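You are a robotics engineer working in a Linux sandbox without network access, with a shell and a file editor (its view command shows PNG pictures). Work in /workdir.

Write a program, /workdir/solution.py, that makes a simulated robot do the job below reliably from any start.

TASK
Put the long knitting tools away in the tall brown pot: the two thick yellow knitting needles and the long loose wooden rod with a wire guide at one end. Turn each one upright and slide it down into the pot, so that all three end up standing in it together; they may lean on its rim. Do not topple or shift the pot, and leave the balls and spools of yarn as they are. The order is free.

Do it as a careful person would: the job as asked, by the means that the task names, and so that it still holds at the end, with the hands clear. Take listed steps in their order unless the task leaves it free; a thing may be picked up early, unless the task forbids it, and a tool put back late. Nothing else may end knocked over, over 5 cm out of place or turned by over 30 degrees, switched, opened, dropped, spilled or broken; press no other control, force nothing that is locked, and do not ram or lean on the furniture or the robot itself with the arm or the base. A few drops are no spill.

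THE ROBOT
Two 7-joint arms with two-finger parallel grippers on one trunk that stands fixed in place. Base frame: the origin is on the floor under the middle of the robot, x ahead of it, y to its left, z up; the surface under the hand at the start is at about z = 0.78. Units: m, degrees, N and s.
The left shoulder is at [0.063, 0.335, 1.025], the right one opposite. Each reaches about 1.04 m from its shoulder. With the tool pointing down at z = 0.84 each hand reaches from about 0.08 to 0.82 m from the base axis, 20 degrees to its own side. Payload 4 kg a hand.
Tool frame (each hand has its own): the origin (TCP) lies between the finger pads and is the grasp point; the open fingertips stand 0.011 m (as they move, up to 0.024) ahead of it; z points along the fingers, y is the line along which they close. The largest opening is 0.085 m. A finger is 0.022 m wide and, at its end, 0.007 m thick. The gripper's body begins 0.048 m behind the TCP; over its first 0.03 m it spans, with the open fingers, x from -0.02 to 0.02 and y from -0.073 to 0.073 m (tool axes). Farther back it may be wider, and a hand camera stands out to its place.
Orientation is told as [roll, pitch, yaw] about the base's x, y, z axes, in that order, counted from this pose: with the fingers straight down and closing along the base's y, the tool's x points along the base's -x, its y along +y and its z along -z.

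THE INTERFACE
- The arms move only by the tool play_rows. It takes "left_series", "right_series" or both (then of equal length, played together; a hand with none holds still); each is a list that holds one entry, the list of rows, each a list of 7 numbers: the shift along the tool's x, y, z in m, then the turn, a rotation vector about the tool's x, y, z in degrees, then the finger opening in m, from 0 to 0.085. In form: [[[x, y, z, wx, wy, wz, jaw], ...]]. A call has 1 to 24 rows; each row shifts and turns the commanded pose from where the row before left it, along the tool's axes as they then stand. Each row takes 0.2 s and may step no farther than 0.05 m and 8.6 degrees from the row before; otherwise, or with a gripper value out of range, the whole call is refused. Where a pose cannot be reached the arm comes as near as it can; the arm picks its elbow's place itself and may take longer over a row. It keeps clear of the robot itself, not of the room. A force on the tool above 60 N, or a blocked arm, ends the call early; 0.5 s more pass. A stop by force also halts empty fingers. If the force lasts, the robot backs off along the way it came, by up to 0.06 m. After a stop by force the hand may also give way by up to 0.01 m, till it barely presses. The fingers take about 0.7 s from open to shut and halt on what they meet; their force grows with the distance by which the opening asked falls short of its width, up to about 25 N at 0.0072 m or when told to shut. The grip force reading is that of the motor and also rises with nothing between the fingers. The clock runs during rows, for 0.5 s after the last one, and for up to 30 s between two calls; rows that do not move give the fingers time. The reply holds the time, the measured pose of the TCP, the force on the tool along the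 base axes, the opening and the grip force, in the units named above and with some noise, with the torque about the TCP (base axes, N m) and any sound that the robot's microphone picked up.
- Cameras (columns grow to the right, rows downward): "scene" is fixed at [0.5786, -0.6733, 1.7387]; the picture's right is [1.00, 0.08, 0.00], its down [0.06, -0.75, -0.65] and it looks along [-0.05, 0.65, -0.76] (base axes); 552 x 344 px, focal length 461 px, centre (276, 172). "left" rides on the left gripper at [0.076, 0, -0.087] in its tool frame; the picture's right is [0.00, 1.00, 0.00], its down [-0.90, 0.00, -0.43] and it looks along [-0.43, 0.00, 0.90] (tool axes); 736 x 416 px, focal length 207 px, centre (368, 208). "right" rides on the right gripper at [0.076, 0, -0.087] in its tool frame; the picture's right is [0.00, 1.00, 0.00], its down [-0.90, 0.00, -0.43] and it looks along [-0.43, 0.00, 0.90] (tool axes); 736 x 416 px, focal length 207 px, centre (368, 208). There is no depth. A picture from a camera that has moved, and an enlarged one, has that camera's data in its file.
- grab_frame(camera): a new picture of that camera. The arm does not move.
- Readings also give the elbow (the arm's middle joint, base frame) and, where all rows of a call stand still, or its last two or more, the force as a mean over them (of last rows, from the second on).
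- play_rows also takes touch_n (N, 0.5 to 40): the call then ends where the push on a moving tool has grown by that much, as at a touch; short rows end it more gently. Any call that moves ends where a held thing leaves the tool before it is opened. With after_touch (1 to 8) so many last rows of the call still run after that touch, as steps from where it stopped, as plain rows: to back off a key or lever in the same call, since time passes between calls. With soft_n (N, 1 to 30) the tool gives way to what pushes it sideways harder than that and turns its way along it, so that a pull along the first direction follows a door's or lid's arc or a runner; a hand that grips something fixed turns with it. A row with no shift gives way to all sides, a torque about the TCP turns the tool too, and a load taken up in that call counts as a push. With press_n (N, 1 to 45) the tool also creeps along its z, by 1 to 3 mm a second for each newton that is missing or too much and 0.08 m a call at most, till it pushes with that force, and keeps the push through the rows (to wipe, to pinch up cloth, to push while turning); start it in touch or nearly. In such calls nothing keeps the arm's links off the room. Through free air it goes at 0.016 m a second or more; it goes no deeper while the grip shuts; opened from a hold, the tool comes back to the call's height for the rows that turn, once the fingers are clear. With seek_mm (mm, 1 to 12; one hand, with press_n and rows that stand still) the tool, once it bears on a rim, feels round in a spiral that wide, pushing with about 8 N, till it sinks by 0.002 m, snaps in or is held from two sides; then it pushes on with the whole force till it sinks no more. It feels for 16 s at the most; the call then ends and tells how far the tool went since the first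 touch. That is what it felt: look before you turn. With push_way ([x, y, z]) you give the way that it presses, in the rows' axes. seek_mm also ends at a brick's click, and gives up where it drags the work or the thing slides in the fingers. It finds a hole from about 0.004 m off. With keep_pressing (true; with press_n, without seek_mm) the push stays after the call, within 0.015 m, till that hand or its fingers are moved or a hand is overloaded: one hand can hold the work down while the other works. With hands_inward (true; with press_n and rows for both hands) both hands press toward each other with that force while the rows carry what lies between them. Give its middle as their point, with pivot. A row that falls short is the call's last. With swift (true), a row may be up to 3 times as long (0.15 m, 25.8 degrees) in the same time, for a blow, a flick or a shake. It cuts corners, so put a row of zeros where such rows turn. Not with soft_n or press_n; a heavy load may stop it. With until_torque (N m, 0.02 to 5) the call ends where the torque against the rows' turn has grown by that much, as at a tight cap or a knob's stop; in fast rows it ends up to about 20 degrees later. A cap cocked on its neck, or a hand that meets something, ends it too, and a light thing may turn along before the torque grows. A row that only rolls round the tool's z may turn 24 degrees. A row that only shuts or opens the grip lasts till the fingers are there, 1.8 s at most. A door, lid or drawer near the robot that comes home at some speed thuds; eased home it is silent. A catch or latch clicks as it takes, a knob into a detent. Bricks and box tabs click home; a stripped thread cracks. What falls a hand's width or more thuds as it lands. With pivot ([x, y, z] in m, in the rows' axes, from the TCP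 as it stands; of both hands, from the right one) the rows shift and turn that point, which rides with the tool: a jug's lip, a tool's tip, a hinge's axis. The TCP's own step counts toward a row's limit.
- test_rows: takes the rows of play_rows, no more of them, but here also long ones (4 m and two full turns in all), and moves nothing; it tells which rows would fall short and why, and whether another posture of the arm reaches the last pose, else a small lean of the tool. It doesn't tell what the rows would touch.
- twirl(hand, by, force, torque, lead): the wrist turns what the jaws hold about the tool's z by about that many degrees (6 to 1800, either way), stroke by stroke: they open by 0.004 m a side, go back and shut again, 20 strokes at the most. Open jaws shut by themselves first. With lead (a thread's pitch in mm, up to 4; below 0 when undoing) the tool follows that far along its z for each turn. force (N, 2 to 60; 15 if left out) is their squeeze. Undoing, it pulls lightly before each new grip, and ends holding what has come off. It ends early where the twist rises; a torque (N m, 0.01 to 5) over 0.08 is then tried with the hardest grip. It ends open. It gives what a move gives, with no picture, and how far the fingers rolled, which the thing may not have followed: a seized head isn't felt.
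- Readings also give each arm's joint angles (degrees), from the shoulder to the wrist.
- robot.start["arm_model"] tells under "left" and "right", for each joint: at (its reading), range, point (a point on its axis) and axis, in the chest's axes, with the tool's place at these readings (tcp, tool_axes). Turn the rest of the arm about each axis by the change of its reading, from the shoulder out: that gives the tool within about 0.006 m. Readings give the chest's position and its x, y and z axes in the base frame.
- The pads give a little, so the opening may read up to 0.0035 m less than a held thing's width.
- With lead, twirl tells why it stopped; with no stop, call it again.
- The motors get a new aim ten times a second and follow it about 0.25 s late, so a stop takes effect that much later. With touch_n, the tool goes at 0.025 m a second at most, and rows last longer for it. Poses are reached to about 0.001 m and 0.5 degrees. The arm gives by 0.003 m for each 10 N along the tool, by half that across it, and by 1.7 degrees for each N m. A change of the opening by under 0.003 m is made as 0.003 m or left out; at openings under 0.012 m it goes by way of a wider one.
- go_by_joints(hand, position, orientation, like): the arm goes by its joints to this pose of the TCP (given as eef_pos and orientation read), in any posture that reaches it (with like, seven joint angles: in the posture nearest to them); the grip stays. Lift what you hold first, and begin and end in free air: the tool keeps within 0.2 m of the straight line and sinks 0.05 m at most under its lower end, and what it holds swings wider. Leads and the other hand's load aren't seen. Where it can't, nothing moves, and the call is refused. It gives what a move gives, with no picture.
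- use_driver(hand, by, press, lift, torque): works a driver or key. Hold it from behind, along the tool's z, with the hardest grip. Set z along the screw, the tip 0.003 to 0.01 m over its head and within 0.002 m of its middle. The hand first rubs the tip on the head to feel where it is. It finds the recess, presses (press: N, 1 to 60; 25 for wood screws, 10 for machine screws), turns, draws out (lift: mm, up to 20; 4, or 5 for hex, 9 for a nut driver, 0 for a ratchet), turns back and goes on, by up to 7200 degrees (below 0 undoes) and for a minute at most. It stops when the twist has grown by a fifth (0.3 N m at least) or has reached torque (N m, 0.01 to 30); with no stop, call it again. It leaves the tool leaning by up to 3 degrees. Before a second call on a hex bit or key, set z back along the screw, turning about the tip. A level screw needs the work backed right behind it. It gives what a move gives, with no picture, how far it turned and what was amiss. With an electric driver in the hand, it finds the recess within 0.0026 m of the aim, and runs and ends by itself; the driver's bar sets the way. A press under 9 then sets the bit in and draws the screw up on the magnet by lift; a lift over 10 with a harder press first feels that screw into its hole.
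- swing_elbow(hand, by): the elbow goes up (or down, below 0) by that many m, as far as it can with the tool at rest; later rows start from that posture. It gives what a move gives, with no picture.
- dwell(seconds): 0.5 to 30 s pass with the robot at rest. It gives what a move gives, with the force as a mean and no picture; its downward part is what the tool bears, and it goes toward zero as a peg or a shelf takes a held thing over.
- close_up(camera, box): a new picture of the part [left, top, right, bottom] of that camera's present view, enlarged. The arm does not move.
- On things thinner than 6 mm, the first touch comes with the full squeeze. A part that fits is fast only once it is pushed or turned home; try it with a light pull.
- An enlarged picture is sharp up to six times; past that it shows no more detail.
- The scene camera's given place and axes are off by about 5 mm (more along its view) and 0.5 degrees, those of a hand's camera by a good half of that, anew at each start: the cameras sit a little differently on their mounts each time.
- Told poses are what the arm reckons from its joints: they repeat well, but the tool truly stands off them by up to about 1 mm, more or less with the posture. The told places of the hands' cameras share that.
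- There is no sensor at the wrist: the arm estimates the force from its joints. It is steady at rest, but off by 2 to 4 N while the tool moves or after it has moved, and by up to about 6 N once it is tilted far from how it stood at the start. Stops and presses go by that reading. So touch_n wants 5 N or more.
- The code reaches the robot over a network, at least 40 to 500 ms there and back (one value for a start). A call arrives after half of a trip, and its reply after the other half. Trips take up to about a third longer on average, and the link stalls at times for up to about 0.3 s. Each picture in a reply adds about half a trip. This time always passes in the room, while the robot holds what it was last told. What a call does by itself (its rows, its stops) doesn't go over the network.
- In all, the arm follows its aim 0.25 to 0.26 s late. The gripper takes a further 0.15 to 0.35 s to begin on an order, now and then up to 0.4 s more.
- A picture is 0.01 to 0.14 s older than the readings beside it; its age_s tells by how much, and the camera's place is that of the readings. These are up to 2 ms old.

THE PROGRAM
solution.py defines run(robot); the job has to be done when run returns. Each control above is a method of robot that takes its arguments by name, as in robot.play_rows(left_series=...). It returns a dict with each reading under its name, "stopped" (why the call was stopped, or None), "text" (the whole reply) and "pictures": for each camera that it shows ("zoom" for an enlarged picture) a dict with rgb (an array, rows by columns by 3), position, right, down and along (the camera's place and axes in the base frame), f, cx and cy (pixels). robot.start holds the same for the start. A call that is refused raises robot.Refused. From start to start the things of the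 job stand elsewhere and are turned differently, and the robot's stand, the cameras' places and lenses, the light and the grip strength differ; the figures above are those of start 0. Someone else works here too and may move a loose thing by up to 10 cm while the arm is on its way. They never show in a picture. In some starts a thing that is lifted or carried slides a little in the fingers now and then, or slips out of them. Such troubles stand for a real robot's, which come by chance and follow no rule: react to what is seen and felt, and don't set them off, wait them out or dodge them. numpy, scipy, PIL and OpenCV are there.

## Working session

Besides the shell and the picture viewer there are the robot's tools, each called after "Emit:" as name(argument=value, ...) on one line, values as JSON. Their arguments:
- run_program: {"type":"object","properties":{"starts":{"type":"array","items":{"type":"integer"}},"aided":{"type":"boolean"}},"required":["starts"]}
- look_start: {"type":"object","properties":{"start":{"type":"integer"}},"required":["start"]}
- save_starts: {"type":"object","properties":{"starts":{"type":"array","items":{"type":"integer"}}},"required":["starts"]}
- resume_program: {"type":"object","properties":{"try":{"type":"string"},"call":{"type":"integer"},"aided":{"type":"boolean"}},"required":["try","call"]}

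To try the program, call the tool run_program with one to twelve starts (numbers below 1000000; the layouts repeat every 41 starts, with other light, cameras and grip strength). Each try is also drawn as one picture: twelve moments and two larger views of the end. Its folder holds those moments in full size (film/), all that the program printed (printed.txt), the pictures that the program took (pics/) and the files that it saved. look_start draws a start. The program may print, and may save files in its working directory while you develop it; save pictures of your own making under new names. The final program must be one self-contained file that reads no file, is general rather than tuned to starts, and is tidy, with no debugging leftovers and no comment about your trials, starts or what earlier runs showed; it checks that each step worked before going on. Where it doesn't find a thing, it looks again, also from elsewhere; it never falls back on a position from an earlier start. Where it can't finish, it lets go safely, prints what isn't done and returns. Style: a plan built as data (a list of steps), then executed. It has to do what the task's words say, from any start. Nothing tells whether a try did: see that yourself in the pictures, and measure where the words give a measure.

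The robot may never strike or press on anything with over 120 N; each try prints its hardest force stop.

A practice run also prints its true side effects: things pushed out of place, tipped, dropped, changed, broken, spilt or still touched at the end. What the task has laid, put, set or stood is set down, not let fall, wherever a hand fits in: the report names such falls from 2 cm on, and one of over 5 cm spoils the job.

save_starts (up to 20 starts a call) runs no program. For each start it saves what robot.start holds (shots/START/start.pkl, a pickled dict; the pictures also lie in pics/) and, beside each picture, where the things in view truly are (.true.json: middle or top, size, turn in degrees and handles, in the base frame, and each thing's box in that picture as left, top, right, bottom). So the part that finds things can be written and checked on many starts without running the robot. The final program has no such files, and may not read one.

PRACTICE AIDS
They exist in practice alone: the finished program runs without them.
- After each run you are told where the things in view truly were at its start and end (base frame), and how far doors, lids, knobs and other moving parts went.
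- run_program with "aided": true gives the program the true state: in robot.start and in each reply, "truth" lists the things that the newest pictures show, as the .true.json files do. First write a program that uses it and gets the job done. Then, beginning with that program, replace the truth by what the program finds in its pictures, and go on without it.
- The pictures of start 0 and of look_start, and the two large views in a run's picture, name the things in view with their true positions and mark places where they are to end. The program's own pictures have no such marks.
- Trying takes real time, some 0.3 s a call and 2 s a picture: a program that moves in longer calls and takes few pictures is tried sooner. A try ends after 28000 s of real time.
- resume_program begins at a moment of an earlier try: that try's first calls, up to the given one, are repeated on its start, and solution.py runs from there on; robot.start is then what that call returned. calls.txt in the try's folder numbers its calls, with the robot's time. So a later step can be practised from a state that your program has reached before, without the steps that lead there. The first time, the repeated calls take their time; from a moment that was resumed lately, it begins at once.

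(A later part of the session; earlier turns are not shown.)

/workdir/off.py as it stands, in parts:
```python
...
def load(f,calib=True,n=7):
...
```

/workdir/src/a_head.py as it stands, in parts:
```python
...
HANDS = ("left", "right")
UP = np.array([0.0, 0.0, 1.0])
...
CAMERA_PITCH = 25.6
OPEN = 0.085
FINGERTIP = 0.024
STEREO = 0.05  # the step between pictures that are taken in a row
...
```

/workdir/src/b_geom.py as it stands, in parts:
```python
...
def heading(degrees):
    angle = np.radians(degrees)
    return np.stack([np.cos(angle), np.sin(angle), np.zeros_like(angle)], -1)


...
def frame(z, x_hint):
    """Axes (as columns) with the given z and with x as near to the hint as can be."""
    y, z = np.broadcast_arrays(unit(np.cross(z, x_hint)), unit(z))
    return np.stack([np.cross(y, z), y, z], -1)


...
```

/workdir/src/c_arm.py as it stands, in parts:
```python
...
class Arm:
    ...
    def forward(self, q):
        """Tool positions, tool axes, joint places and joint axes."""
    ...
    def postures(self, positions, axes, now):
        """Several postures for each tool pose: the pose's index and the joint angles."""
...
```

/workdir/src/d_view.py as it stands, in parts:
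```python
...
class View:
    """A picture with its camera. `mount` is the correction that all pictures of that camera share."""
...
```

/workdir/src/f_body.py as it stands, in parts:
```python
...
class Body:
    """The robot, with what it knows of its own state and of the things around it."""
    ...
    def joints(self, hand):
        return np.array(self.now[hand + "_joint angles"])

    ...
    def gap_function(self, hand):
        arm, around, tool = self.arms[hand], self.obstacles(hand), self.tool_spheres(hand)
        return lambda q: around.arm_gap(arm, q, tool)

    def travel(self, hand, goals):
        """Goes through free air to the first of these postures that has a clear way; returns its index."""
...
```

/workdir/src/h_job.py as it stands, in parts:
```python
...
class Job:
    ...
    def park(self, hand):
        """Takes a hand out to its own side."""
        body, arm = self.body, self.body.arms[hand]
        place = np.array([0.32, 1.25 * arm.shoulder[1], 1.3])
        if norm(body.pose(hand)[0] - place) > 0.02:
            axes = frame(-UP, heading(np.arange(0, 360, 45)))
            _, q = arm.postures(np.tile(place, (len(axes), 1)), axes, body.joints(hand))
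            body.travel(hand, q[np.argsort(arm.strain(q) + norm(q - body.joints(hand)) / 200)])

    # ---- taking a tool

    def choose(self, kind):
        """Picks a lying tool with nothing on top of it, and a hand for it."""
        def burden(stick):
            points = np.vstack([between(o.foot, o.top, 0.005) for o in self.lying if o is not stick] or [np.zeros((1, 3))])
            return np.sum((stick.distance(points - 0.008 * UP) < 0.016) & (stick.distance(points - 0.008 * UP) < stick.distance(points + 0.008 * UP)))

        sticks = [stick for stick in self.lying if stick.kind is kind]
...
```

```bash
        grasp = best_grasp(self.body, hands, stick, things, self.failed)
        if grasp is None:
            raise Setback(f"no grasp on the {stick.kind.name} was found")
        self.grasp = grasp

    def look_closely(self):
        """Measures the chosen tool and what lies around it, and settles the grasp."""
        body = self.body
        for _ in range(3):
            old, kind = self.target, self.target.kind
            body.travel(self.hand, self.grasp.postures)
            views = body.pictures_in_a_row(self.hand, self.grasp.axes[:, 1])
            self.learn_from(views[::2])
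            for view in views:
                view.pot = body.pot
            alike = [stick for stick in self.lying if stick.kind is kind]
            rest = [stick for stick in self.lying if stick.kind is not kind]
            plane = (old.middle, heading(0), heading(90), 0.33, 0.33)
            found = find_lying(views, kind, len(alike), rest + body.standing, plane, alike)
            new = self.renew(views, alike, found).get(old)
            LOG("close", *(SHOW(stick) for stick in found))  # DEV
            if new is None:
                raise Setback(f"the {kind.name} is no longer where it was")
            ground = surface_near(views, self.grasp.position, self.lying)
            self.plan_grasp([self.hand], new, [ground[ground[:, 2] > TABLE + 0.022]])
            spot = self.grasp.position
            if views[1].sees(spot + 0.04 * heading(np.arange(0, 360, 60))).mean() > 0.8 and norm(spot - views[1].position) < 0.36:
                return
        raise Setback(f"the {kind.name} could not be seen well")

    def renew(self, views, known, found):
        """Replaces the known tools by the nearest of those found anew."""
        pairs = sorted(itertools.product(known, found), key=lambda pair: pair[0].offset(pair[1]))
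        renewed, used = {}, []
        for old, new in pairs:
            if old not in renewed and new not in used and old.offset(new) < 0.16:
                used.append(new)
                turned, sure = footed(views, new)
                renewed[old] = turned if sure > 0.4 or turned.axis @ old.axis > 0 else turned.reversed()
        self.lying = [renewed.get(stick, stick) for stick in self.lying]
        return renewed

    def take(self):
        body, grasp, hand = self.body, self.grasp, self.hand
        stick, kind = grasp.stick, grasp.stick.kind
        body.travel(hand, grasp.postures)
        body.jaw[hand] = kind.opening
        if body.feel(hand, grasp.near, grasp.axes, 0.02) > 0.005:
            raise Setback(f"the {hand} hand met something on its way to the {kind.name}")
        others = [lying for lying in self.lying if lying is not self.target]
        view = body.picture(hand)
        seen, score = placed([view], fitted([view], stick, others, 0.008), others, 0.12)
        LOG("recheck", round(score, 2), seen.foot - stick.foot, seen.top - stick.top)  # DEV
        if score < kind.least or norm(seen.middle - stick.middle) > 0.025:
            raise Setback(f"the {kind.name} has moved")
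        beyond = 0.008 * grasp.low
        left = body.feel(hand, grasp.position - beyond * UP, grasp.axes, 0.004)
        LOG("left", left, body.pose(hand)[0] - grasp.position)  # DEV
        if left > beyond + 0.008:
            raise Setback(f"the {hand} hand met something near the {kind.name}")
        if left > 0.002:
            body.move(hand, body.pose(hand)[0] + 0.002 * UP, grasp.axes)
        body.grip(hand, 0.0)
        LOG("width", body.width(hand))  # DEV
        if not kind.radius < body.width(hand) < 2 * kind.radius + 0.004:
            raise Setback(f"the fingers did not close on the {kind.name}")
        load = stick.seen_from(*body.pose(hand))
        body.load[hand] = Stick(kind, load.foot * (1, 0, 1), load.top * (1, 0, 1))
        self.lying = others

    def lift(self):
        body, hand = self.body, self.hand
        position, axes = body.pose(hand)
        spheres = carried(body.tool_spheres(hand), position, axes)
        rise = CLUTTER + 0.05 - np.min(spheres[:, 2] - spheres[:, 3])
        body.move(hand, position + 0.03 * UP, axes, step=0.008)
        body.move(hand, position + max(rise, 0.05) * UP, axes, step=0.02)

    # ---- standing it in the pot

    def carry(self):
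        """Turns the tool upright and brings it over the pot."""
        body, hand = self.body, self.hand
        trails, costs = upright_ways(body, hand, body.load[hand])
        trails = trails[np.argsort(costs + norm(trails[:, 0] - body.joints(hand)) / 400)]
        trail = trails[body.travel(hand, trails[:, 0])]
        body.reserved[hand] = list(body.arms[hand].spheres(trail, hand_spheres(0.04)) + (0, 0, 0, 0.02))

    def watch(self):
        """The other hand measures the pot, what stands in it, and how the tool sits in the fingers."""
        body, hand = self.body, self.hand
        for _ in range(3):
            position, axes = body.pose(hand)
            views = self.view_pot(other(hand), 0.3, unit(level(axes[:, 2])))
            seen = find_held(views, self.held(), position, body.standing)
            if seen is None:
                self.surveys += 1
                continue
            LOG("held", SHOW(seen), seen.foot - self.held().foot, seen.top - self.held().top)  # DEV
            self.hold(seen)
            counts = {kind: count - self.missing().count(kind) for kind, count in self.WANTED.items()}
            standing = self.locate_standing(views, counts, [seen])
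            if len(standing) == len(body.standing):
                body.standing = standing
            if norm(level(seen.foot - body.pot)) < 0.025 and seen.axis[2] > 0.99 and seen.foot[2] > POT_RIM + 0.015:
                return
            self.carry()
        raise Setback("the tool in the hand could not be measured")

    def glance(self):
        """One more picture from the watching hand; returns how far the tool's foot has strayed from the pot since."""
        body, expected = self.body, self.held()
        view, before = body.picture(other(self.hand)), expected.foot - body.pot
        self.locate_pot([view])
        slack = frame(expected.axis, body.pose(self.hand)[1][:, 1]) * (0.0005, 0.02, 0.001)
        seen = fitted([view], expected, body.standing, 0.015, slack)
        seen, score = placed([view], seen, body.standing, 0.04)
        LOG("glance", round(score, 2), seen.foot - expected.foot, seen.top - expected.top)  # DEV
        if score < expected.kind.least:
            return np.inf
        self.hold(seen)
        return norm(level(seen.foot - body.pot - before))

    def on_the_way_in(self, height):
        """The hand's pose with the tool on its planned line, the foot at a height."""
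        foot, mouth, _ = self.entry
        place = self.body.pot + foot + (mouth - foot) * (height - POT_FLOOR) / (POT_RIM - POT_FLOOR)
        return stood(self.body.load[self.hand], self.body.pose(self.hand)[1], place, place + mouth - foot)

    def lower(self):
        """Slides the tool down to the floor of the pot; if that fails, draws it out and measures anew."""
        body, hand = self.body, self.hand
        for _ in range(3):
            self.entry = way_in(body, hand, leave_room=len(self.missing()) > 1)
            if self.entry is None:
                break
            if self.slide_down():
                return
            position, axes = body.pose(hand)
            held = self.held()
            body.move(hand, position + held.axis * max(POT_RIM + HOVER - held.foot[2], 0) / held.axis[2], axes, 0.015)
            self.watch()
        raise Setback("no way into the pot was found")

    def slide_down(self):
        body, hand = self.body, self.hand
        body.move(hand, *self.on_the_way_in(POT_RIM + 0.02), step=0.015)
        for height in (POT_RIM - 0.03, POT_FLOOR + 0.03):
            if self.glance() > 0.008:
                return False
            if height > POT_RIM - 0.05:
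                body.move(hand, *self.on_the_way_in(POT_RIM + 0.015), step=0.01)
            if body.feel(hand, *self.on_the_way_in(height), 0.01) > 0.005:
                break
        else:
            body.feel(hand, *self.on_the_way_in(POT_FLOOR - 0.02), 0.003)
        LOG("down", self.held().foot - body.pot)  # DEV
        return self.held().foot[2] < POT_FLOOR + 0.03

    def let_go(self):
        """Leans the tool towards the rim, opens the fingers and backs away."""
        body, hand = self.body, self.hand
        load, foot = body.load[hand], self.held().foot + 0.002 * UP
        aims = np.linspace(self.held().at_height(POT_RIM), body.pot + self.entry[2], 8)
        body.play(hand, list(zip(*stood(load, body.pose(hand)[1], foot, aims))))
        body.standing.append(self.held())
        body.load[hand] = None
        body.grip(hand, load.kind.opening)
        position, axes = body.pose(hand)
        body.move(hand, withdrawn(load, position, axes, 0.09), axes, step=0.01)
        body.reserved[hand] = []

    def confirm(self):
        """Checks that one more tool stands in the pot."""
        body, hand = self.body, other(self.hand)
        views = body.pictures_in_a_row(hand, unit(np.cross(UP, body.pot - body.pose(hand)[0])))
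        self.locate_pot(views)
        counts = {kind: count - self.missing().count(kind) for kind, count in self.WANTED.items()}
        standing = self.locate_standing(views, counts)
        if len(standing) < len(body.standing):
            raise Setback("not all that was put in is seen to stand in the pot")
        body.standing = standing
        body.grip(self.hand, OPEN)

    # ---- after a setback, and at the end

    def make_safe(self):
        """Lays a tool that is still held back where it was taken, and lifts the hands out of the clutter."""
        body = self.body
        body.reserved = {hand: [] for hand in HANDS}
        for hand in HANDS:
            if body.load[hand] is not None:
                self.lay_back()
            position, axes = body.pose(hand)
            if position[2] < CLUTTER + 0.05:
                body.grip(hand, max(body.jaw[hand], NEEDLE.opening))
                body.move(hand, position - 0.05 * axes[:, 2], axes, step=0.01)
                body.move(hand, level(body.pose(hand)[0]) + (CLUTTER + 0.1) * UP, axes)
            if body.jaw[hand] < OPEN:
                body.grip(hand, OPEN)

    def lay_back(self):
        body, grasp, hand = self.body, self.grasp, self.hand
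        arm, load = body.arms[hand], body.load[hand]
        position, axes = stood(load, grasp.axes, grasp.stick.foot, grasp.stick.top)
        if body.pose(hand)[0][2] > CLUTTER + 0.05:
            self.park(other(hand))
            _, q = arm.postures(level(position) + (CLUTTER + 0.13) * UP, axes, grasp.postures[0])
            body.travel(hand, q[np.argsort(arm.strain(q) + norm(q - grasp.postures[0]) / 100)])
        body.feel(hand, position + 0.002 * UP, axes, 0.01)
        body.load[hand] = None

    def clear_hands(self):
        for hand in HANDS:
            self.park(hand)


def plan_for(job):
    """The steps for the tools that do not stand in the pot yet."""
    steps = []
    for kind in job.missing():
        steps += [(job.choose, kind), (job.look_closely,), (job.take,), (job.lift,), (job.carry,),
                  (job.watch,), (job.lower,), (job.let_go,), (job.confirm,)]
    return steps


def run(robot):
    job = Job(robot)
    for _ in range(8):
        try:
            job.make_safe()
            job.survey()
            for step, *arguments in plan_for(job):
                LOG("STEP", step.__name__, job.body.now["clock"])  # DEV
                step(*arguments)
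            break
        except (Setback, robot.Refused) as trouble:
            print(f"Setback: {trouble}.")
            job.failed += [job.grasp] * (job.grasp is not None)
    for step in (job.make_safe, job.clear_hands):
        with contextlib.suppress(Setback, robot.Refused):
            step()
    missing = [kind.name for kind in job.missing()]
    print(f"Not in the pot: {', '.join(missing)}." if missing else "All three tools stand in the pot.")
EOF
python3 - <<'EOF'
s=open('/workdir/src/a_head.py').read()
s=s.replace("import itertools","import contextlib\nimport itertools")
open('/workdir/src/a_head.py','w').write(s)
s=open('/workdir/src/b_geom.py').read()
s=s.replace('''    def runs_along''','''    def offset(self, other):
        """How far the other's ends lie from this one's."""
        return min(norm(self.foot - o.foot) + norm(self.top - o.top) for o in (other, other.reversed())) / 2

    def runs_along''')
open('/workdir/src/b_geom.py','w').write(s)
EOF
cat > src/z_dev.py <<'EOF'


import pickle as _pickle, time as _time, traceback as _tb
np.set_printoptions(precision=4, suppress=True, linewidth=220)
_D = dict(views=[], t0=_time.process_time(), log=None, job=None)
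def LOG(*a):
    if _D['log'] is None: _D['log'] = open('log.txt', 'w')
    print(f"[{len(_D['views'])} cpu {_time.process_time() - _D['t0']:.0f}]", *a, file=_D['log'], flush=True)
def SHOW(s):
    a = s.axis
    return f"<{s.kind.name[:3]} foot {np.round(s.foot, 3)} top {np.round(s.top, 3)} h {np.degrees(np.arctan2(a[1], a[0])):.0f} el {np.degrees(np.arcsin(a[2])):.0f}>"
def RECORD(v, body):
    _D['views'].append(dict(camera=v.camera, body=body, mount=v.mount.copy(), pic=dict(rgb=v.rgb, f=v.f, cx=v.centre[0] + .5, cy=v.centre[1] + .5, position=v.told_position, right=v.told_axes[:, 0], down=v.told_axes[:, 1], along=v.told_axes[:, 2]), now={k: x for k, x in _D['job'].body.now.items() if k != 'pictures'}))
_run, _init, _sinit, _took0 = run, Job.__init__, Setback.__init__, Body._took
def _job_init(self, robot):
    _init(self, robot); _D['job'] = self
    if 'PATCH' in globals(): PATCH(self)
Job.__init__ = _job_init
def _setback_init(self, *a):
    _sinit(self, *a); LOG('SETBACK', *a)
Setback.__init__ = _setback_init
def _took(self, hand, reply):
    if reply['stopped']: LOG('stopped', hand, reply['clock'], reply['stopped'][:150], reply[hand + '_wrist_force'])
    return _took0(self, hand, reply)
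Body._took = _took
def run(robot):
    try: _run(robot)
    except Exception:
        LOG(_tb.format_exc()); raise
    finally:
        LOG('END', _D['job'].body.now['clock'])
        _pickle.dump(dict(views=_D['views'], start={k: x for k, x in robot.start.items() if k != 'pictures'}), open('rec.pkl', 'wb'))
EOF
cat > mk.sh <<'EOF'
#!/bin/bash
# usage: mk.sh [patch.py] -> development build
cd /workdir; cat src/[a-h]_*.py src/z_dev.py $1 > solution.py; python3 -c "import ast;ast.parse(open('/workdir/solution.py').read())" && wc -l solution.py
EOF
chmod +x mk.sh; ./mk.sh; sed -i "s/def core(parts=('a_head','b_geom','c_arm','d_view','e_find'))/def core(parts=('a_head','b_geom','c_arm','d_view','e_find','f_body','g_plan','h_job'))/; s/g={'__name__':'__main__',/g={'__name__':'__main__','RECORD':lambda *a:0,/" off.py
cat > t14.py <<'EOF'
from off import *
class Rb: pass
for f in (SETS[1],SETS[2],SETS[8]):
    V,cal,off=load(f,'cache'); A,B,R=truth_sticks(off)
    rb=Rb(); rb.start=pickle.load(open(f'shots/{f.split("start")[1][:-9]}/start.pkl','rb')); body=Body(rb); body.pot=level(off)+[.44,-.16,0]
    print(f,off)
    t=time.time(); ground=surface_near([V[7],V[9],V[8]],B.top,[A,B]); ground=ground[ground[:,2]>TABLE+.022]; print(len(ground),time.time()-t)
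    for s,th in((A,[ground,B.spheres(.004)]),(B,[ground]),(R,[])):
        t=time.time(); g=best_grasp(body,HANDS,s,th,[]); print(time.time()-t)
EOF
V=1 python3 t14.py
```

```text
1518 solution.py
/workdir/runs/009_start1/data.pkl [0.05 0.   0.  ]
9621 1.4853382110595703
grasp right [ 0.    35.     1.     0.     0.03   0.008] cost 0.85 own 0.45 height 0.04946670704068856 [  1.956  40.03   -3.968  73.057 -31.561  42.735  60.548]
3.5114970207214355
grasp right [  0.     35.      1.    -36.      0.135   0.008] cost 2.09 own 1.35 height 0.01143719294054113 [ -0.913  55.854  13.155  55.256 -75.756  72.167  62.525]
3.3473808765411377
grasp left [ 0.     0.    -1.     0.     0.035  0.018] cost 1.83 own 1.57 height 0.0022460408658337983 [ 46.085  15.839  -9.933 108.315   3.252  56.114  97.625]
1.2786602973937988
/workdir/runs/009_start10/data.pkl [ 0.05 -0.1   0.  ]
10243 1.4670889377593994
grasp right [ 0.    35.     1.     0.     0.05   0.008] cost 0.85 own 0.39 height 0.05002513981515888 [ -6.547  41.899  -3.857  69.292 -33.644  48.996  68.226]
3.3830366134643555
grasp right [  0.     25.      1.    -18.      0.135   0.013] cost 2.43 own 1.88 height 0.018109985293130126 [ -8.293  50.718  -4.054  56.821 -42.42   59.012  57.075]
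3.2400906085968018
grasp left [ 0.     0.    -1.     0.     0.035  0.018] cost 1.8 own 1.57 height 0.0022460408658337983 [58.546 25.595 -4.113 92.893  2.021 61.588 91.878]
1.2009689807891846
/workdir/runs/009_start30/data.pkl [ 0.05 -0.1   0.  ]
9737 1.3097658157348633
grasp right [ 0.    45.     1.     0.     0.03   0.008] cost 0.93 own 0.52 height 0.04986026985736869 [ -7.579  39.327   6.234  85.322 -64.688  47.341 100.716]
3.4136722087860107
grasp right [  0.     25.      1.    -18.      0.135   0.008] cost 2.11 own 1.6 height 0.01448299875972514 [ -8.001  50.908  -4.026  56.414 -42.323  58.983  56.726]
3.2707252502441406
grasp left [ 0.     0.    -1.     0.     0.035  0.018] cost 1.82 own 1.57 height 0.0022460408658337983 [ 52.312  26.304 -13.374  92.626   6.675  61.861  87.575]
1.202566146850586
```

Emit:
run_program(starts=[0,1])

```text
start 0: the program ran to its end; ended at 298 s after 177 calls; force stops 0; side effects: none; picture: runs/010_start0/film.png
truly, at the start (base frame, m): thick knitting needle middle [0.864, 0.018, 0.862], turned 137.0 degrees; needle pot middle [0.44, -0.16, 0.88], turned -90.0 degrees; thick knitting needle middle [0.837, -0.003, 0.844], turned -48.0 degrees; thread-guide mast middle [0.326, 0.084, 0.785], turned -65.0 degrees
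truly, at the end (base frame, m): thick knitting needle middle [0.864, 0.018, 0.862], turned 137.0 degrees; needle pot middle [0.44, -0.16, 0.88], turned -90.0 degrees; thick knitting needle middle [0.837, -0.003, 0.844], turned -48.0 degrees; thread-guide mast middle [0.326, 0.084, 0.785], turned -65.0 degrees; ball of ladder ribbon middle [0.613, 0.104, 0.833], turned 75.0 degrees; roll of cotton twine middle [0.686, -0.013, 0.836], turned 79.0 degrees; ball of ladder ribbon middle [0.693, 0.073, 0.832], turned 80.0 degrees; spool of waxed cord middle [0.645, 0.206, 0.815], turned 153.0 degrees; wrapped ball of striped viscose middle [0.706, 0.164, 0.835], turned 73.0 degrees
truly, parts that move: kitchen scale tare button slides from 0 (shut) to 2 (open) mm: -0 at the start, -0 to -0 on the way, -0 at the end
Setback: no clear way for the left arm.
Setback: no clear way for the left arm.
Setback: no clear way for the left arm.
Setback: no clear way for the left arm.
Setback: no clear way for the left arm.
Setback: no clear way for the left arm.
Setback: no clear way for the left arm.
Setback: no clear way for the left arm.
Not in the pot: knitting needle, knitting needle, wooden rod.

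start 1: the program ran to its end; ended at 279 s after 177 calls; force stops 0; side effects: none; picture: runs/010_start1/film.png
truly, at the start (base frame, m): thick knitting needle middle [0.914, 0.018, 0.862], turned 137.0 degrees; needle pot middle [0.49, -0.16, 0.88], turned -90.0 degrees; thick knitting needle middle [0.887, -0.003, 0.844], turned -48.0 degrees; thread-guide mast middle [0.376, 0.084, 0.785], turned -65.0 degrees
truly, at the end (base frame, m): thick knitting needle middle [0.914, 0.018, 0.862], turned 137.0 degrees; needle pot middle [0.49, -0.16, 0.88], turned -90.0 degrees; thick knitting needle middle [0.887, -0.003, 0.844], turned -48.0 degrees; thread-guide mast middle [0.376, 0.084, 0.785], turned -65.0 degrees; ball of ladder ribbon middle [0.663, 0.104, 0.833], turned 75.0 degrees; roll of cotton twine middle [0.736, -0.013, 0.836], turned 79.0 degrees; ball of ladder ribbon middle [0.743, 0.073, 0.832], turned 80.0 degrees; spool of waxed cord middle [0.695, 0.206, 0.815], turned 153.0 degrees; wrapped ball of striped viscose middle [0.756, 0.164, 0.835], turned 73.0 degrees
truly, parts that move: kitchen scale tare button slides from 0 (shut) to 2 (open) mm: -0 at the start, -0 to -0 on the way, -0 at the end; zero key of the counter slides from 0 (shut) to 2 (open) mm: -0 at the start, -0 to -0 on the way, -0 at the end
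Setback: no clear way for the left arm.
Setback: no clear way for the left arm.
Setback: no clear way for the left arm.
Setback: no clear way for the left arm.
Setback: no clear way for the left arm.
Setback: no clear way for the left arm.
Setback: no clear way for the left arm.
Setback: no clear way for the left arm.
Not in the pot: knitting needle, knitting needle, wooden rod.
```

```bash
cd /workdir; head -20 runs/010_start0/log.txt | cut -c1-400; cat >> off.py <<'EOF'
class Rb:
    class Refused(Exception): pass
def rec(run):
    d=pickle.load(open(f'/workdir/runs/{run}/rec.pkl','rb')); V=[]
    for r in d['views']:
        v=View(r['pic'],r['camera'],r['mount'],r['body']); v.now=r['now']; V.append(v)
    for v in V: v.mount=[w.mount for w in V if w.camera==v.camera][-1]
    rb=Rb(); rb.start=d['start']
    return V,rb
EOF
cat > t15.py <<'EOF'
from off import *
V,rb=rec('010_start0'); b=Body(rb); b.now=V[5].now; b.pot=np.array([.44,-.16,0])
hand='left'; arm=b.arms[hand]
place = np.array([0.32, 1.25 * arm.shoulder[1], 1.3]); print(place,arm.shoulder)
axes = frame(-UP, heading(np.arange(0, 360, 45)))
_, q = arm.postures(np.tile(place, (len(axes), 1)), axes, b.joints(hand)); print(len(q))
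print(q[:10], b.gap_function(hand)(q), b.gap_function(hand)(b.joints(hand)[None]))
EOF
python3 t15.py
```

```text
[2 cpu 0] pot score 0.7354507398392472
[6 cpu 2] pot score 0.8444890072368246
[6 cpu 2] pot [ 0.4399 -0.1602  0.    ]
[6 cpu 4] knitting needle guesses 51 scores [0.72 0.43]
[6 cpu 4] marks [0.08 0.97]
[6 cpu 4] marks [0.17 0.98]
[6 cpu 7] wooden rod guesses 128 scores [0.86 0.49]
[6 cpu 7] wooden rod guesses 128 scores [0.86]
[6 cpu 7] marks [0.03 1.  ]
[6 cpu 7] lying <kni foot [1.005 0.161 0.869] top [ 0.738 -0.114  0.861] h -134 el -1> <kni foot [1.002 0.107 0.898] top [ 0.693 -0.101  0.804] h -146 el -14> <woo foot [0.468 0.139 0.794] top [0.195 0.015 0.793] h -155 el -0>
[6 cpu 7] STEP choose 22.6
[6 cpu 10] grasp right [ 0.    35.     1.     0.     0.05   0.008] cost 0.67 own 0.39 height 0.05374091541070103 [ 10.8404  35.4477   8.0471  80.5057 -42.2213  42.861   66.748 ]
[6 cpu 10] SETBACK no clear way for the left arm
[10 cpu 12] pot score 0.8278702941375324
[10 cpu 12] pot [ 0.4407 -0.1597  0.    ]
[13 cpu 13] pot score 0.9
[13 cpu 13] pot [ 0.4428 -0.159   0.    ]
[13 cpu 13] standing
[13 cpu 14] knitting needle guesses 19 scores [0.67 0.42]
[13 cpu 14] marks [0.04 0.94]
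[0.32  0.418 1.3  ] [0.063 0.334 1.025]
0Traceback (most recent call last):
  File "/workdir/t15.py", line 7, in <module>
    print(q[:10], b.gap_function(hand)(q), b.gap_function(hand)(b.joints(hand)[None]))
                  ~~~~~~~~~~~~~~~~~~~~^^^
  File "/workdir/src/f_body.py", line 87, in <lambda>
    return lambda q: around.arm_gap(arm, q, tool)
                     ~~~~~~~~~~~~~~^^^^^^^^^^^^^^
  File "/workdir/src/c_arm.py", line 133, in arm_gap
    return np.minimum.reduce([self.gaps(body).min(1), folded.min((1, 2)), sides.min(1)]).reshape(q.shape[:-1])
                              ~~~~~~~~~^^^^^^
  File "/workdir/src/c_arm.py", line 123, in gaps
    nearest = np.minimum(nearest, tree.query(centres, distance_upper_bound=self.far + radii.max() + radius)[0] - radius)
                                                                                      ~~~~~~~~~^^
    return umr_maximum(a, axis, None, out, keepdims, initial, where)
ValueError: zero-size array to reduction operation maximum which has no identity
```

```bash
cd /workdir; python3 - <<'EOF'
s=open('src/c_arm.py').read()
s=s.replace("radii.max() +","radii.max(initial=0) +")
open('src/c_arm.py','w').write(s)
s=open('src/h_job.py').read()
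a=s.index("        body, arm = self.body, self.body.arms[hand]\n        place = "); b=s.index("    # ---- taking a tool")
s=s[:a]+'''        now = self.body.joints(hand)
        goal = np.array([*PARKED, np.clip(now[6], -140, 140)])
        if np.abs(goal - now).max() > 8:
            self.body.travel(hand, [goal])

'''+s[b:]
open('src/h_job.py','w').write(s)
s=open('src/a_head.py').read()
s=s.replace("OPEN = 0.085\n","PARKED = (-12, 0, 0, 75, 0, 70)  # joint angles that keep an arm at its own side\nOPEN = 0.085\n")
open('src/a_head.py','w').write(s)
EOF
cat > t15.py <<'EOF'
from off import *
V,rb=rec('010_start0'); b=Body(rb); b.now=V[5].now; b.pot=np.array([.44,-.16,0])
for hand in HANDS:
  arm=b.arms[hand]; print(arm.low,arm.high)
  for q7 in (-140,0,90,140):
    q=np.array([[*PARKED,q7]]); print(arm.forward(q)[0],arm.forward(q)[1][0,:,2],b.gap_function(hand)(q))
EOF
python3 t15.py; ./mk.sh
```

```text
[-175. -126. -175.    2. -175. -117. -175.] [175. 126. 175. 145. 175. 117. 175.]
[[0.531 0.429 1.273]] [ 0.561  0.119 -0.819] [0.077]
[[0.531 0.429 1.273]] [ 0.561  0.119 -0.819] [0.077]
[[0.531 0.429 1.273]] [ 0.561  0.119 -0.819] [0.077]
[[0.531 0.429 1.273]] [ 0.561  0.119 -0.819] [0.077]
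[-175. -126. -175.    2. -175. -117. -175.] [175. 126. 175. 145. 175. 117. 175.]
[[ 0.531 -0.429  1.273]] [ 0.561 -0.119 -0.819] [0.077]
[[ 0.531 -0.429  1.273]] [ 0.561 -0.119 -0.819] [0.077]
[[ 0.531 -0.429  1.273]] [ 0.561 -0.119 -0.819] [0.077]
[[ 0.531 -0.429  1.273]] [ 0.561 -0.119 -0.819] [0.077]
1517 solution.py
```

Emit:
run_program(starts=[0,1])

```text
start 0: the program ran to its end; ended at 855 s after 456 calls; force stops 0; side effects: none; picture: runs/011_start0/film.png
truly, at the start (base frame, m): thick knitting needle middle [0.864, 0.018, 0.862], turned 137.0 degrees; needle pot middle [0.44, -0.16, 0.88], turned -90.0 degrees; thick knitting needle middle [0.837, -0.003, 0.844], turned -48.0 degrees; thread-guide mast middle [0.326, 0.084, 0.785], turned -65.0 degrees
truly, at the end (base frame, m): thick knitting needle middle [0.464, -0.186, 0.979], turned -118.0 degrees; needle pot middle [0.44, -0.16, 0.88], turned -90.0 degrees; thick knitting needle middle [0.468, -0.179, 0.974], turned 67.0 degrees; thread-guide mast middle [0.412, -0.15, 0.939], turned -29.0 degrees
truly, parts that move: kitchen scale tare button slides from 0 (shut) to 2 (open) mm: -0 at the start, -0 to -0 on the way, -0 at the end; lever of the button press turns from 0 (shut) to 62 (open) degrees: -0 at the start, -0 to -0 on the way, -0 at the end
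Setback: no clear way for the right arm.
Setback: the fingers did not close on the knitting needle.
Setback: the fingers did not close on the knitting needle.
Setback: the fingers did not close on the wooden rod.
Setback: the wooden rod slipped out of the left hand.
All three tools stand in the pot.

start 1: the program ran to its end; ended at 378 s after 211 calls; force stops 0; side effects: none; picture: runs/011_start1/film.png
truly, at the start (base frame, m): thick knitting needle middle [0.914, 0.018, 0.862], turned 137.0 degrees; needle pot middle [0.49, -0.16, 0.88], turned -90.0 degrees; thick knitting needle middle [0.887, -0.003, 0.844], turned -48.0 degrees; thread-guide mast middle [0.376, 0.084, 0.785], turned -65.0 degrees
truly, at the end (base frame, m): thick knitting needle middle [0.523, -0.165, 0.974], turned -132.0 degrees; needle pot middle [0.49, -0.16, 0.88], turned -90.0 degrees; thick knitting needle middle [0.522, -0.176, 0.98], turned 78.0 degrees; thread-guide mast middle [0.495, -0.186, 0.938], turned 69.0 degrees; lever of the button press middle [0.593, 0.732, 1.087], turned to -0.0 degrees (shut 0.0, open 62.0)
truly, parts that move: kitchen scale tare button slides from 0 (shut) to 2 (open) mm: -0 at the start, -0 to -0 on the way, -0 at the end; lever of the button press turns from 0 (shut) to 62 (open) degrees: -0 at the start, -0 to -0 on the way, -0 at the end
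Setback: not all that was put in is seen to stand in the pot.
All three tools stand in the pot.
```

```bash
cd /workdir; grep -v "marks\|pot score\|guesses" runs/011_start0/log.txt | cut -c1-260
```

```text
[6 cpu 2] pot [ 0.4399 -0.1605  0.    ]
[6 cpu 6] lying <kni foot [1.006 0.162 0.87 ] top [ 0.739 -0.113  0.861] h -134 el -1> <kni foot [1.002 0.107 0.899] top [ 0.693 -0.101  0.804] h -146 el -14> <woo foot [0.468 0.139 0.794] top [0.195 0.015 0.792] h -156 el -0>
[6 cpu 6] STEP choose 22.8
[6 cpu 10] grasp right [ 0.    35.     1.     0.     0.05   0.008] cost 0.67 own 0.39 height 0.05431728219061249 [ 11.7905  35.5593   9.5185  80.3445 -43.3289  43.3194  67.2713]
[6 cpu 10] STEP look_closely 36.1
[9 cpu 11] close <kni foot [ 0.732 -0.12   0.86 ] top [1.    0.155 0.872] h 46 el 2> <kni foot [ 0.684 -0.106  0.8  ] top [0.993 0.099 0.9  ] h 34 el 15>
[9 cpu 16] grasp right [ 0.    35.     1.     0.     0.03   0.008] cost 0.58 own 0.48 height 0.05283964914698325 [  7.0598  32.601    4.9213  86.249  -43.0244  40.4365  70.5179]
[9 cpu 16] STEP take 49.1
[10 cpu 16] recheck 0.71 [-0.0004 -0.0038 -0.    ] [-0.002  -0.0023 -0.0001]
[10 cpu 16] left 0.0008175861681259559 [ 0.      0.0008 -0.0001]
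[10 cpu 16] width 0.0068
[10 cpu 16] STEP lift 66.3
[10 cpu 16] STEP carry 69.5
[10 cpu 16] STEP watch 77.7
[13 cpu 17] pot [ 0.4418 -0.1592  0.    ]
[13 cpu 17] held <kni foot [ 0.486 -0.155  0.782] top [ 0.457 -0.159  1.165] h -172 el 86> [ 0.0459  0.0045 -0.2476] [ 0.0172  0.0011 -0.2487]
[13 cpu 17] standing
[13 cpu 17] SETBACK no clear way for the right arm
[17 cpu 20] pot [ 0.4407 -0.1599  0.    ]
[20 cpu 21] pot [ 0.4429 -0.1585  0.    ]
[20 cpu 21] standing
[20 cpu 23] lying <kni foot [1.003 0.11  0.895] top [ 0.694 -0.099  0.805] h -146 el -14> <kni foot [ 0.839 -0.041  0.799] top [ 0.542 -0.284  0.807] h -141 el 1> <woo foot [0.468 0.139 0.795] top [0.194 0.016 0.793] h -156 el -0>
[20 cpu 23] STEP choose 158.4
[20 cpu 27] grasp right [  0.     35.      1.    -18.      0.09    0.008] cost 0.77 own 0.48 height 0.013347183722873357 [  3.1582  35.9394   6.0798  93.4403 -76.2394  44.085   87.1218]
[20 cpu 27] STEP look_closely 171.3
[23 cpu 29] close <kni foot [ 0.688 -0.101  0.795] top [0.998 0.103 0.894] h 33 el 15> <kni foot [ 0.543 -0.281  0.802] top [ 0.841 -0.039  0.792] h 39 el -2>
[23 cpu 34] grasp right [  0.     35.      1.    -36.      0.135   0.008] cost 1.59 own 1.42 height 0.01198333590629208 [ -4.8098  47.7891   3.4547  72.2182 -72.3307  64.3005  70.6887]
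[23 cpu 34] STEP take 182.6
[24 cpu 34] recheck 0.89 [-0.0079 -0.0041 -0.0017] [-0.0074 -0.0046 -0.0022]
[24 cpu 34] left 0.0011191847633675953 [-0.0006 -0.0009 -0.0001]
[24 cpu 34] width 0.0068
[24 cpu 34] STEP lift 205.4
[24 cpu 34] STEP carry 209.2
[24 cpu 35] STEP watch 220.8
[27 cpu 36] pot [ 0.4434 -0.1605  0.    ]
[27 cpu 36] held <kni foot [ 0.447 -0.158  1.028] top [ 0.438 -0.15   1.412] h 141 el 88> [ 0.0054  0.0006 -0.0021] [-0.0056  0.0083 -0.0023]
[27 cpu 36] standing
[27 cpu 36] STEP lower 236.7
[27 cpu 37] way in [-0.014  0.014  0.785] [ 0.002 -0.002  0.98 ] [ 0.0234 -0.0196  0.98  ] room 0.014201010126776673 0.01 0.03147925431788119
[28 cpu 37] pot [ 0.4423 -0.1619  0.    ]
[28 cpu 37] glance 0.66 [-0.0005  0.0004 -0.0029] [-0.001   0.0007 -0.0029]
[29 cpu 37] pot [ 0.4421 -0.1621  0.    ]
[29 cpu 37] glance 0.65 [ 0.0002 -0.0001 -0.    ] [ 0.0012 -0.0007 -0.0001]
[29 cpu 37] stopped right 254.3 stopped in row 14 (right hand): the force on the tool changed by as much as was asked; the commanded pose now lies on the row's line, as far along as  [-2.4, -0.5, 0.5]
[29 cpu 37] down [-0.0155  0.0145  0.7805]
[29 cpu 37] STEP let_go 254.3
[29 cpu 37] STEP confirm 260.9
[32 cpu 37] pot [ 0.4432 -0.1606  0.    ]
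[32 cpu 37] standing <kni foot [ 0.427 -0.143  0.785] top [ 0.507 -0.217  1.153] h -43 el 74>
[32 cpu 37] STEP choose 271.9
[32 cpu 41] grasp right [ 0.     35.      1.      0.      0.03    0.0202] cost 2.7 own 1.35 height 0.005348370504456468 [  2.065   14.8555  23.826  123.0271 -59.0489  40.8788 104.8466]
[32 cpu 41] STEP look_closely 280.5
[35 cpu 44] close <kni foot [ 0.533 -0.292  0.805] top [ 0.831 -0.05   0.797] h 39 el -1>
[35 cpu 47] grasp right [0.     0.     1.     0.     0.135  0.0202] cost 3.7 own 1.4 height 0.004929286641607411 [ -9.4581  56.1219 -63.1463  55.1759  47.8362  91.8854   1.5242]
[35 cpu 47] STEP take 298.1
[36 cpu 47] recheck 0.87 [-0.006   0.0026 -0.0001] [-0.0056  0.0022 -0.0001]
[36 cpu 47] left 0.0006747971992820813 [-0.0001  0.0006  0.0002]
[36 cpu 47] width 0.0
[36 cpu 47] SETBACK the fingers did not close on the knitting needle
[40 cpu 48] pot [ 0.443  -0.1566  0.    ]
[43 cpu 49] pot [ 0.4425 -0.1596  0.    ]
[43 cpu 49] standing <kni foot [ 0.425 -0.146  0.785] top [ 0.507 -0.214  1.154] h -40 el 74>
[43 cpu 51] lying <kni foot [ 0.839 -0.038  0.801] top [ 0.542 -0.281  0.793] h -141 el -1> <woo foot [0.47  0.142 0.801] top [0.198 0.016 0.798] h -155 el -1>
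[43 cpu 51] STEP choose 367.3
[43 cpu 54] grasp right [0.     0.     1.     0.     0.09   0.0202] cost 3.61 own 1.57 height 0.001098703350432384 [-17.6376  52.1279 -65.3068  69.0378  46.0927  83.7985  -1.4517]
[43 cpu 54] STEP look_closely 378.5
[46 cpu 55] close <kni foot [ 0.529 -0.288  0.804] top [ 0.827 -0.046  0.796] h 39 el -1>
[46 cpu 57] grasp right [0.     0.     1.     0.     0.135  0.0202] cost 4.51 own 1.7 height 0.0042300829049367605 [ -9.663   55.7487 -63.3626  56.6511  47.65    91.1114   0.4661]
[46 cpu 57] STEP take 392.7
[47 cpu 57] recheck 0.87 [-0.0044 -0.0041  0.0001] [-0.0043 -0.0042  0.0001]
[47 cpu 57] left 0.0010500198410883033 [-0.0006 -0.0006  0.0007]
[47 cpu 57] width 0.0
[47 cpu 57] SETBACK the fingers did not close on the knitting needle
[51 cpu 58] pot [ 0.4423 -0.1562  0.    ]
[54 cpu 59] pot [ 0.442 -0.16   0.   ]
[54 cpu 59] standing <kni foot [ 0.424 -0.146  0.785] top [ 0.507 -0.214  1.154] h -40 el 74>
[54 cpu 61] lying <kni foot [ 0.833 -0.035  0.802] top [ 0.535 -0.278  0.796] h -141 el -1> <woo foot [0.466 0.14  0.8  ] top [0.193 0.016 0.8  ] h -156 el -0>
[54 cpu 61] STEP choose 450.5
[54 cpu 63] grasp right [0.     0.     1.     0.     0.09   0.0202] cost 3.74 own 1.6 height 0.0007682815716449909 [-17.4754  51.5316 -65.4537  69.783   45.6978  83.9165  -2.3576]
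[54 cpu 63] STEP look_closely 461.5
[57 cpu 65] close <kni foot [ 0.527 -0.282  0.806] top [ 0.826 -0.041  0.794] h 39 el -2>
[57 cpu 68] grasp right [  0.      12.       1.     -18.       0.11     0.0202] cost 3.57 own 2.55 height 0.0006138577424574798 [-21.0186  45.4621 -35.9375  63.2799   4.2846  78.1397  29.7191]
[57 cpu 68] STEP take 477.0
[58 cpu 68] recheck 0.87 [-0.0039 -0.0047 -0.0001] [-0.0028 -0.0061 -0.0007]
[58 cpu 68] left 0.0009198440361164595 [ 0.0003 -0.0008 -0.0076]
[58 cpu 68] width 0.0068
[58 cpu 68] STEP lift 495.4
[58 cpu 68] STEP carry 499.2
[58 cpu 69] STEP watch 508.3
[61 cpu 70] pot [ 0.4416 -0.1599  0.    ]
[61 cpu 70] held <kni foot [ 0.46  -0.171  1.026] top [ 0.431 -0.145  1.408] h 137 el 84> [ 0.0175 -0.0116 -0.0039] [-0.011   0.016  -0.0059]
[61 cpu 70] standing <kni foot [ 0.423 -0.142  0.785] top [ 0.506 -0.215  1.153] h -41 el 73>
[61 cpu 70] STEP lower 523.8
[61 cpu 71] way in [-0.022 -0.01   0.785] [-0.01 -0.01  0.98] [-0.0153 -0.0264  0.98  ] room 0.009833908052810862 0.01 0.02417608563468033
[62 cpu 71] pot [ 0.4411 -0.1607  0.    ]
[62 cpu 71] glance 0.61 [-0.0005  0.0003 -0.003 ] [-0.0009  0.0007 -0.003 ]
[63 cpu 71] pot [ 0.4411 -0.1609  0.    ]
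[63 cpu 71] glance 0.67 [ 0.0006 -0.0007 -0.003 ] [ 0.0002 -0.0003 -0.003 ]
[63 cpu 71] stopped right 541.4 stopped in row 13 (right hand): the force on the tool changed by as much as was asked; the commanded pose now lies on the row's line, as far along as  [-2.6, -0.4, 0.0]
[63 cpu 71] down [-0.0211 -0.0116  0.7829]
[63 cpu 71] STEP let_go 541.4
[63 cpu 71] STEP confirm 548.4
[66 cpu 71] pot [ 0.4417 -0.1599  0.    ]
[66 cpu 71] standing <kni foot [ 0.415 -0.164  0.785] top [ 0.51  -0.198  1.155] h -20 el 75> <kni foot [ 0.421 -0.11   0.785] top [ 0.506 -0.263  1.127] h -61 el 63>
[66 cpu 71] STEP choose 559.3
[66 cpu 73] grasp right [0.     0.     1.     0.     0.035  0.0185] cost 2.53 own 1.36 height 0.0022627913849984083 [ 63.6256  17.2663  -2.1518 103.0712   0.7719  59.6435 -41.558 ]
[66 cpu 73] STEP look_closely 566.2
[69 cpu 73] close <woo foot [0.459 0.14  0.789] top [0.186 0.015 0.793] h -156 el 1>
[69 cpu 76] grasp right [0.     0.     1.     0.     0.035  0.0185] cost 1.82 own 1.07 height 0.005884167978311483 [ 61.6112  18.2115  -5.0413 103.3844   1.2115  59.0702 -42.514 ]
[69 cpu 76] STEP take 581.8
[70 cpu 76] recheck 0.84 [ 0.0006 -0.0013  0.    ] [ 0.0001 -0.0002  0.    ]
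[70 cpu 76] left 0.0007891021496653415 [-0.0001  0.0004  0.0007]
[70 cpu 76] width 0.0
[70 cpu 76] SETBACK the fingers did not close on the wooden rod
[74 cpu 77] pot [ 0.4424 -0.1566  0.    ]
[77 cpu 78] pot [ 0.442  -0.1597  0.    ]
[77 cpu 78] standing <kni foot [ 0.417 -0.138  0.785] top [ 0.509 -0.203  1.152] h -35 el 73> <kni foot [ 0.418 -0.115  0.785] top [ 0.514 -0.251  1.131] h -55 el 64>
[77 cpu 79] lying <woo foot [0.469 0.146 0.8  ] top [0.198 0.017 0.8  ] h -155 el 0>
[77 cpu 79] STEP choose 639.8
[77 cpu 80] grasp left [0.     0.     1.     0.     0.035  0.0185] cost 2.73 own 1.36 height 0.0022747840200401104 [ 60.9838  10.7522   1.0701 112.0313  -0.2471  57.2236 -85.2707]
[77 cpu 80] STEP look_closely 645.8
[80 cpu 81] close <woo foot [0.189 0.009 0.793] top [0.459 0.139 0.792] h 26 el -0>
[80 cpu 82] grasp left [0.     0.     1.     0.     0.045  0.0185] cost 2.92 own 2.09 height 0.0030171837186272477 [ 58.6182  11.7655  -1.8589 112.3793   0.2412  55.878  -86.2699]
[80 cpu 82] STEP take 663.3
[81 cpu 82] recheck 0.84 [ 0.0001 -0.0001 -0.    ] [-0.0003  0.0006  0.    ]
[81 cpu 82] left 0.0015322521883349934 [-0.0014 -0.0003 -0.0004]
[81 cpu 82] width 0.0125
[81 cpu 82] STEP lift 676.9
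[81 cpu 82] stopped left 678.3 stopped in row 4 (left hand): the held thing left the tool; the commanded pose is now the measured one [-1.5, -1.4, 0.5]
[81 cpu 82] SETBACK the wooden rod slipped out of the left hand
[85 cpu 83] pot [ 0.4414 -0.1576  0.    ]
[88 cpu 84] pot [ 0.4427 -0.1594  0.    ]
[88 cpu 84] standing <kni foot [ 0.418 -0.17   0.785] top [ 0.511 -0.201  1.156] h -19 el 75> <kni foot [ 0.418 -0.145  0.785] top [ 0.524 -0.21   1.148] h -32 el 71>
[88 cpu 85] lying <woo foot [0.461 0.141 0.799] top [0.192 0.008 0.798] h -154 el -0>
[88 cpu 85] STEP choose 726.7
[88 cpu 87] grasp left [0.     0.     1.     0.     0.035  0.0185] cost 3.31 own 1.36 height 0.002339628148706474 [ 52.4972  11.9056 -11.2083 111.1854   2.9621  57.1686 -91.3652]
[88 cpu 87] STEP look_closely 733.2
[91 cpu 87] close <woo foot [0.191 0.007 0.791] top [0.46  0.139 0.791] h 26 el 0>
[91 cpu 89] grasp left [0.     0.     1.     0.     0.045  0.0185] cost 3.0 own 1.39 height 0.002313561707256717 [ 51.0232  12.6459 -11.2651 111.8764   3.0875  55.7541 -89.9618]
[91 cpu 89] STEP take 746.9
[92 cpu 89] recheck 0.85 [-0.003  -0.0008  0.    ] [-0.0028 -0.0011 -0.    ]
[92 cpu 89] left 0.0011754829099540661 [ 0.0004 -0.0003 -0.0069]
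[92 cpu 89] width 0.0127
[92 cpu 89] STEP lift 761.1
[92 cpu 89] STEP carry 765.6
[92 cpu 89] STEP watch 774.5
[95 cpu 90] pot [ 0.4475 -0.1603  0.    ]
[95 cpu 90] held <woo foot [ 0.449 -0.196  1.016] top [ 0.445 -0.165  1.315] h 97 el 84> [ 0.0059 -0.0358 -0.0139] [ 0.0028 -0.0057 -0.0155]
[95 cpu 91] standing <kni foot [ 0.422 -0.156  0.785] top [ 0.513 -0.205  1.155] h -29 el 74> <kni foot [ 0.4   -0.145  0.785] top [ 0.523 -0.216  1.142] h -30 el 68>
[98 cpu 91] pot [ 0.4473 -0.1603  0.    ]
[98 cpu 92] held <woo foot [ 0.447 -0.158  1.035] top [ 0.448 -0.159  1.335] h -46 el 90> [-0.0006  0.0026  0.0054] [0.0006 0.0008 0.0054]
[98 cpu 92] standing <kni foot [ 0.405 -0.144  0.785] top [ 0.522 -0.217  1.143] h -32 el 69> <kni foot [ 0.418 -0.155  0.785] top [ 0.512 -0.205  1.154] h -28 el 74>
[98 cpu 92] STEP lower 807.3
[98 cpu 93] way in [0.014 0.014 0.785] [0.002 0.014 0.98 ] [-0.0207  0.0174  0.98  ] room 0.013571974157532047 0.009790269514884632 0.04104957217696302
[99 cpu 93] pot [ 0.4482 -0.1588  0.    ]
[99 cpu 93] glance 0.87 [-0.0004  0.0002  0.006 ] [-0.0004 -0.0005  0.006 ]
[100 cpu 93] pot [ 0.4482 -0.1591  0.    ]
[100 cpu 93] glance 0.88 [ 0.0004 -0.0031 -0.006 ] [ 0.0003  0.002  -0.006 ]
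[100 cpu 93] stopped left 824.4 stopped in row 10 (left hand): the force on the tool changed by as much as was asked; the commanded pose now lies on the row's line, as far along as t [-1.6, 0.3, 2.0]
[100 cpu 93] down [0.0132 0.0115 0.7938]
[100 cpu 93] STEP let_go 824.4
[100 cpu 93] STEP confirm 831.4
[103 cpu 93] pot [ 0.4479 -0.1594  0.    ]
[103 cpu 94] standing <kni foot [ 0.396 -0.15   0.785] top [ 0.523 -0.216  1.141] h -27 el 68> <kni foot [ 0.42  -0.157  0.785] top [ 0.512 -0.205  1.155] h -27 el 74> <woo foot [ 0.465 -0.146  0.785] top [ 0.389 -0.172  1.074] h -161 el 74>
[103 cpu 94] END 854.9
```

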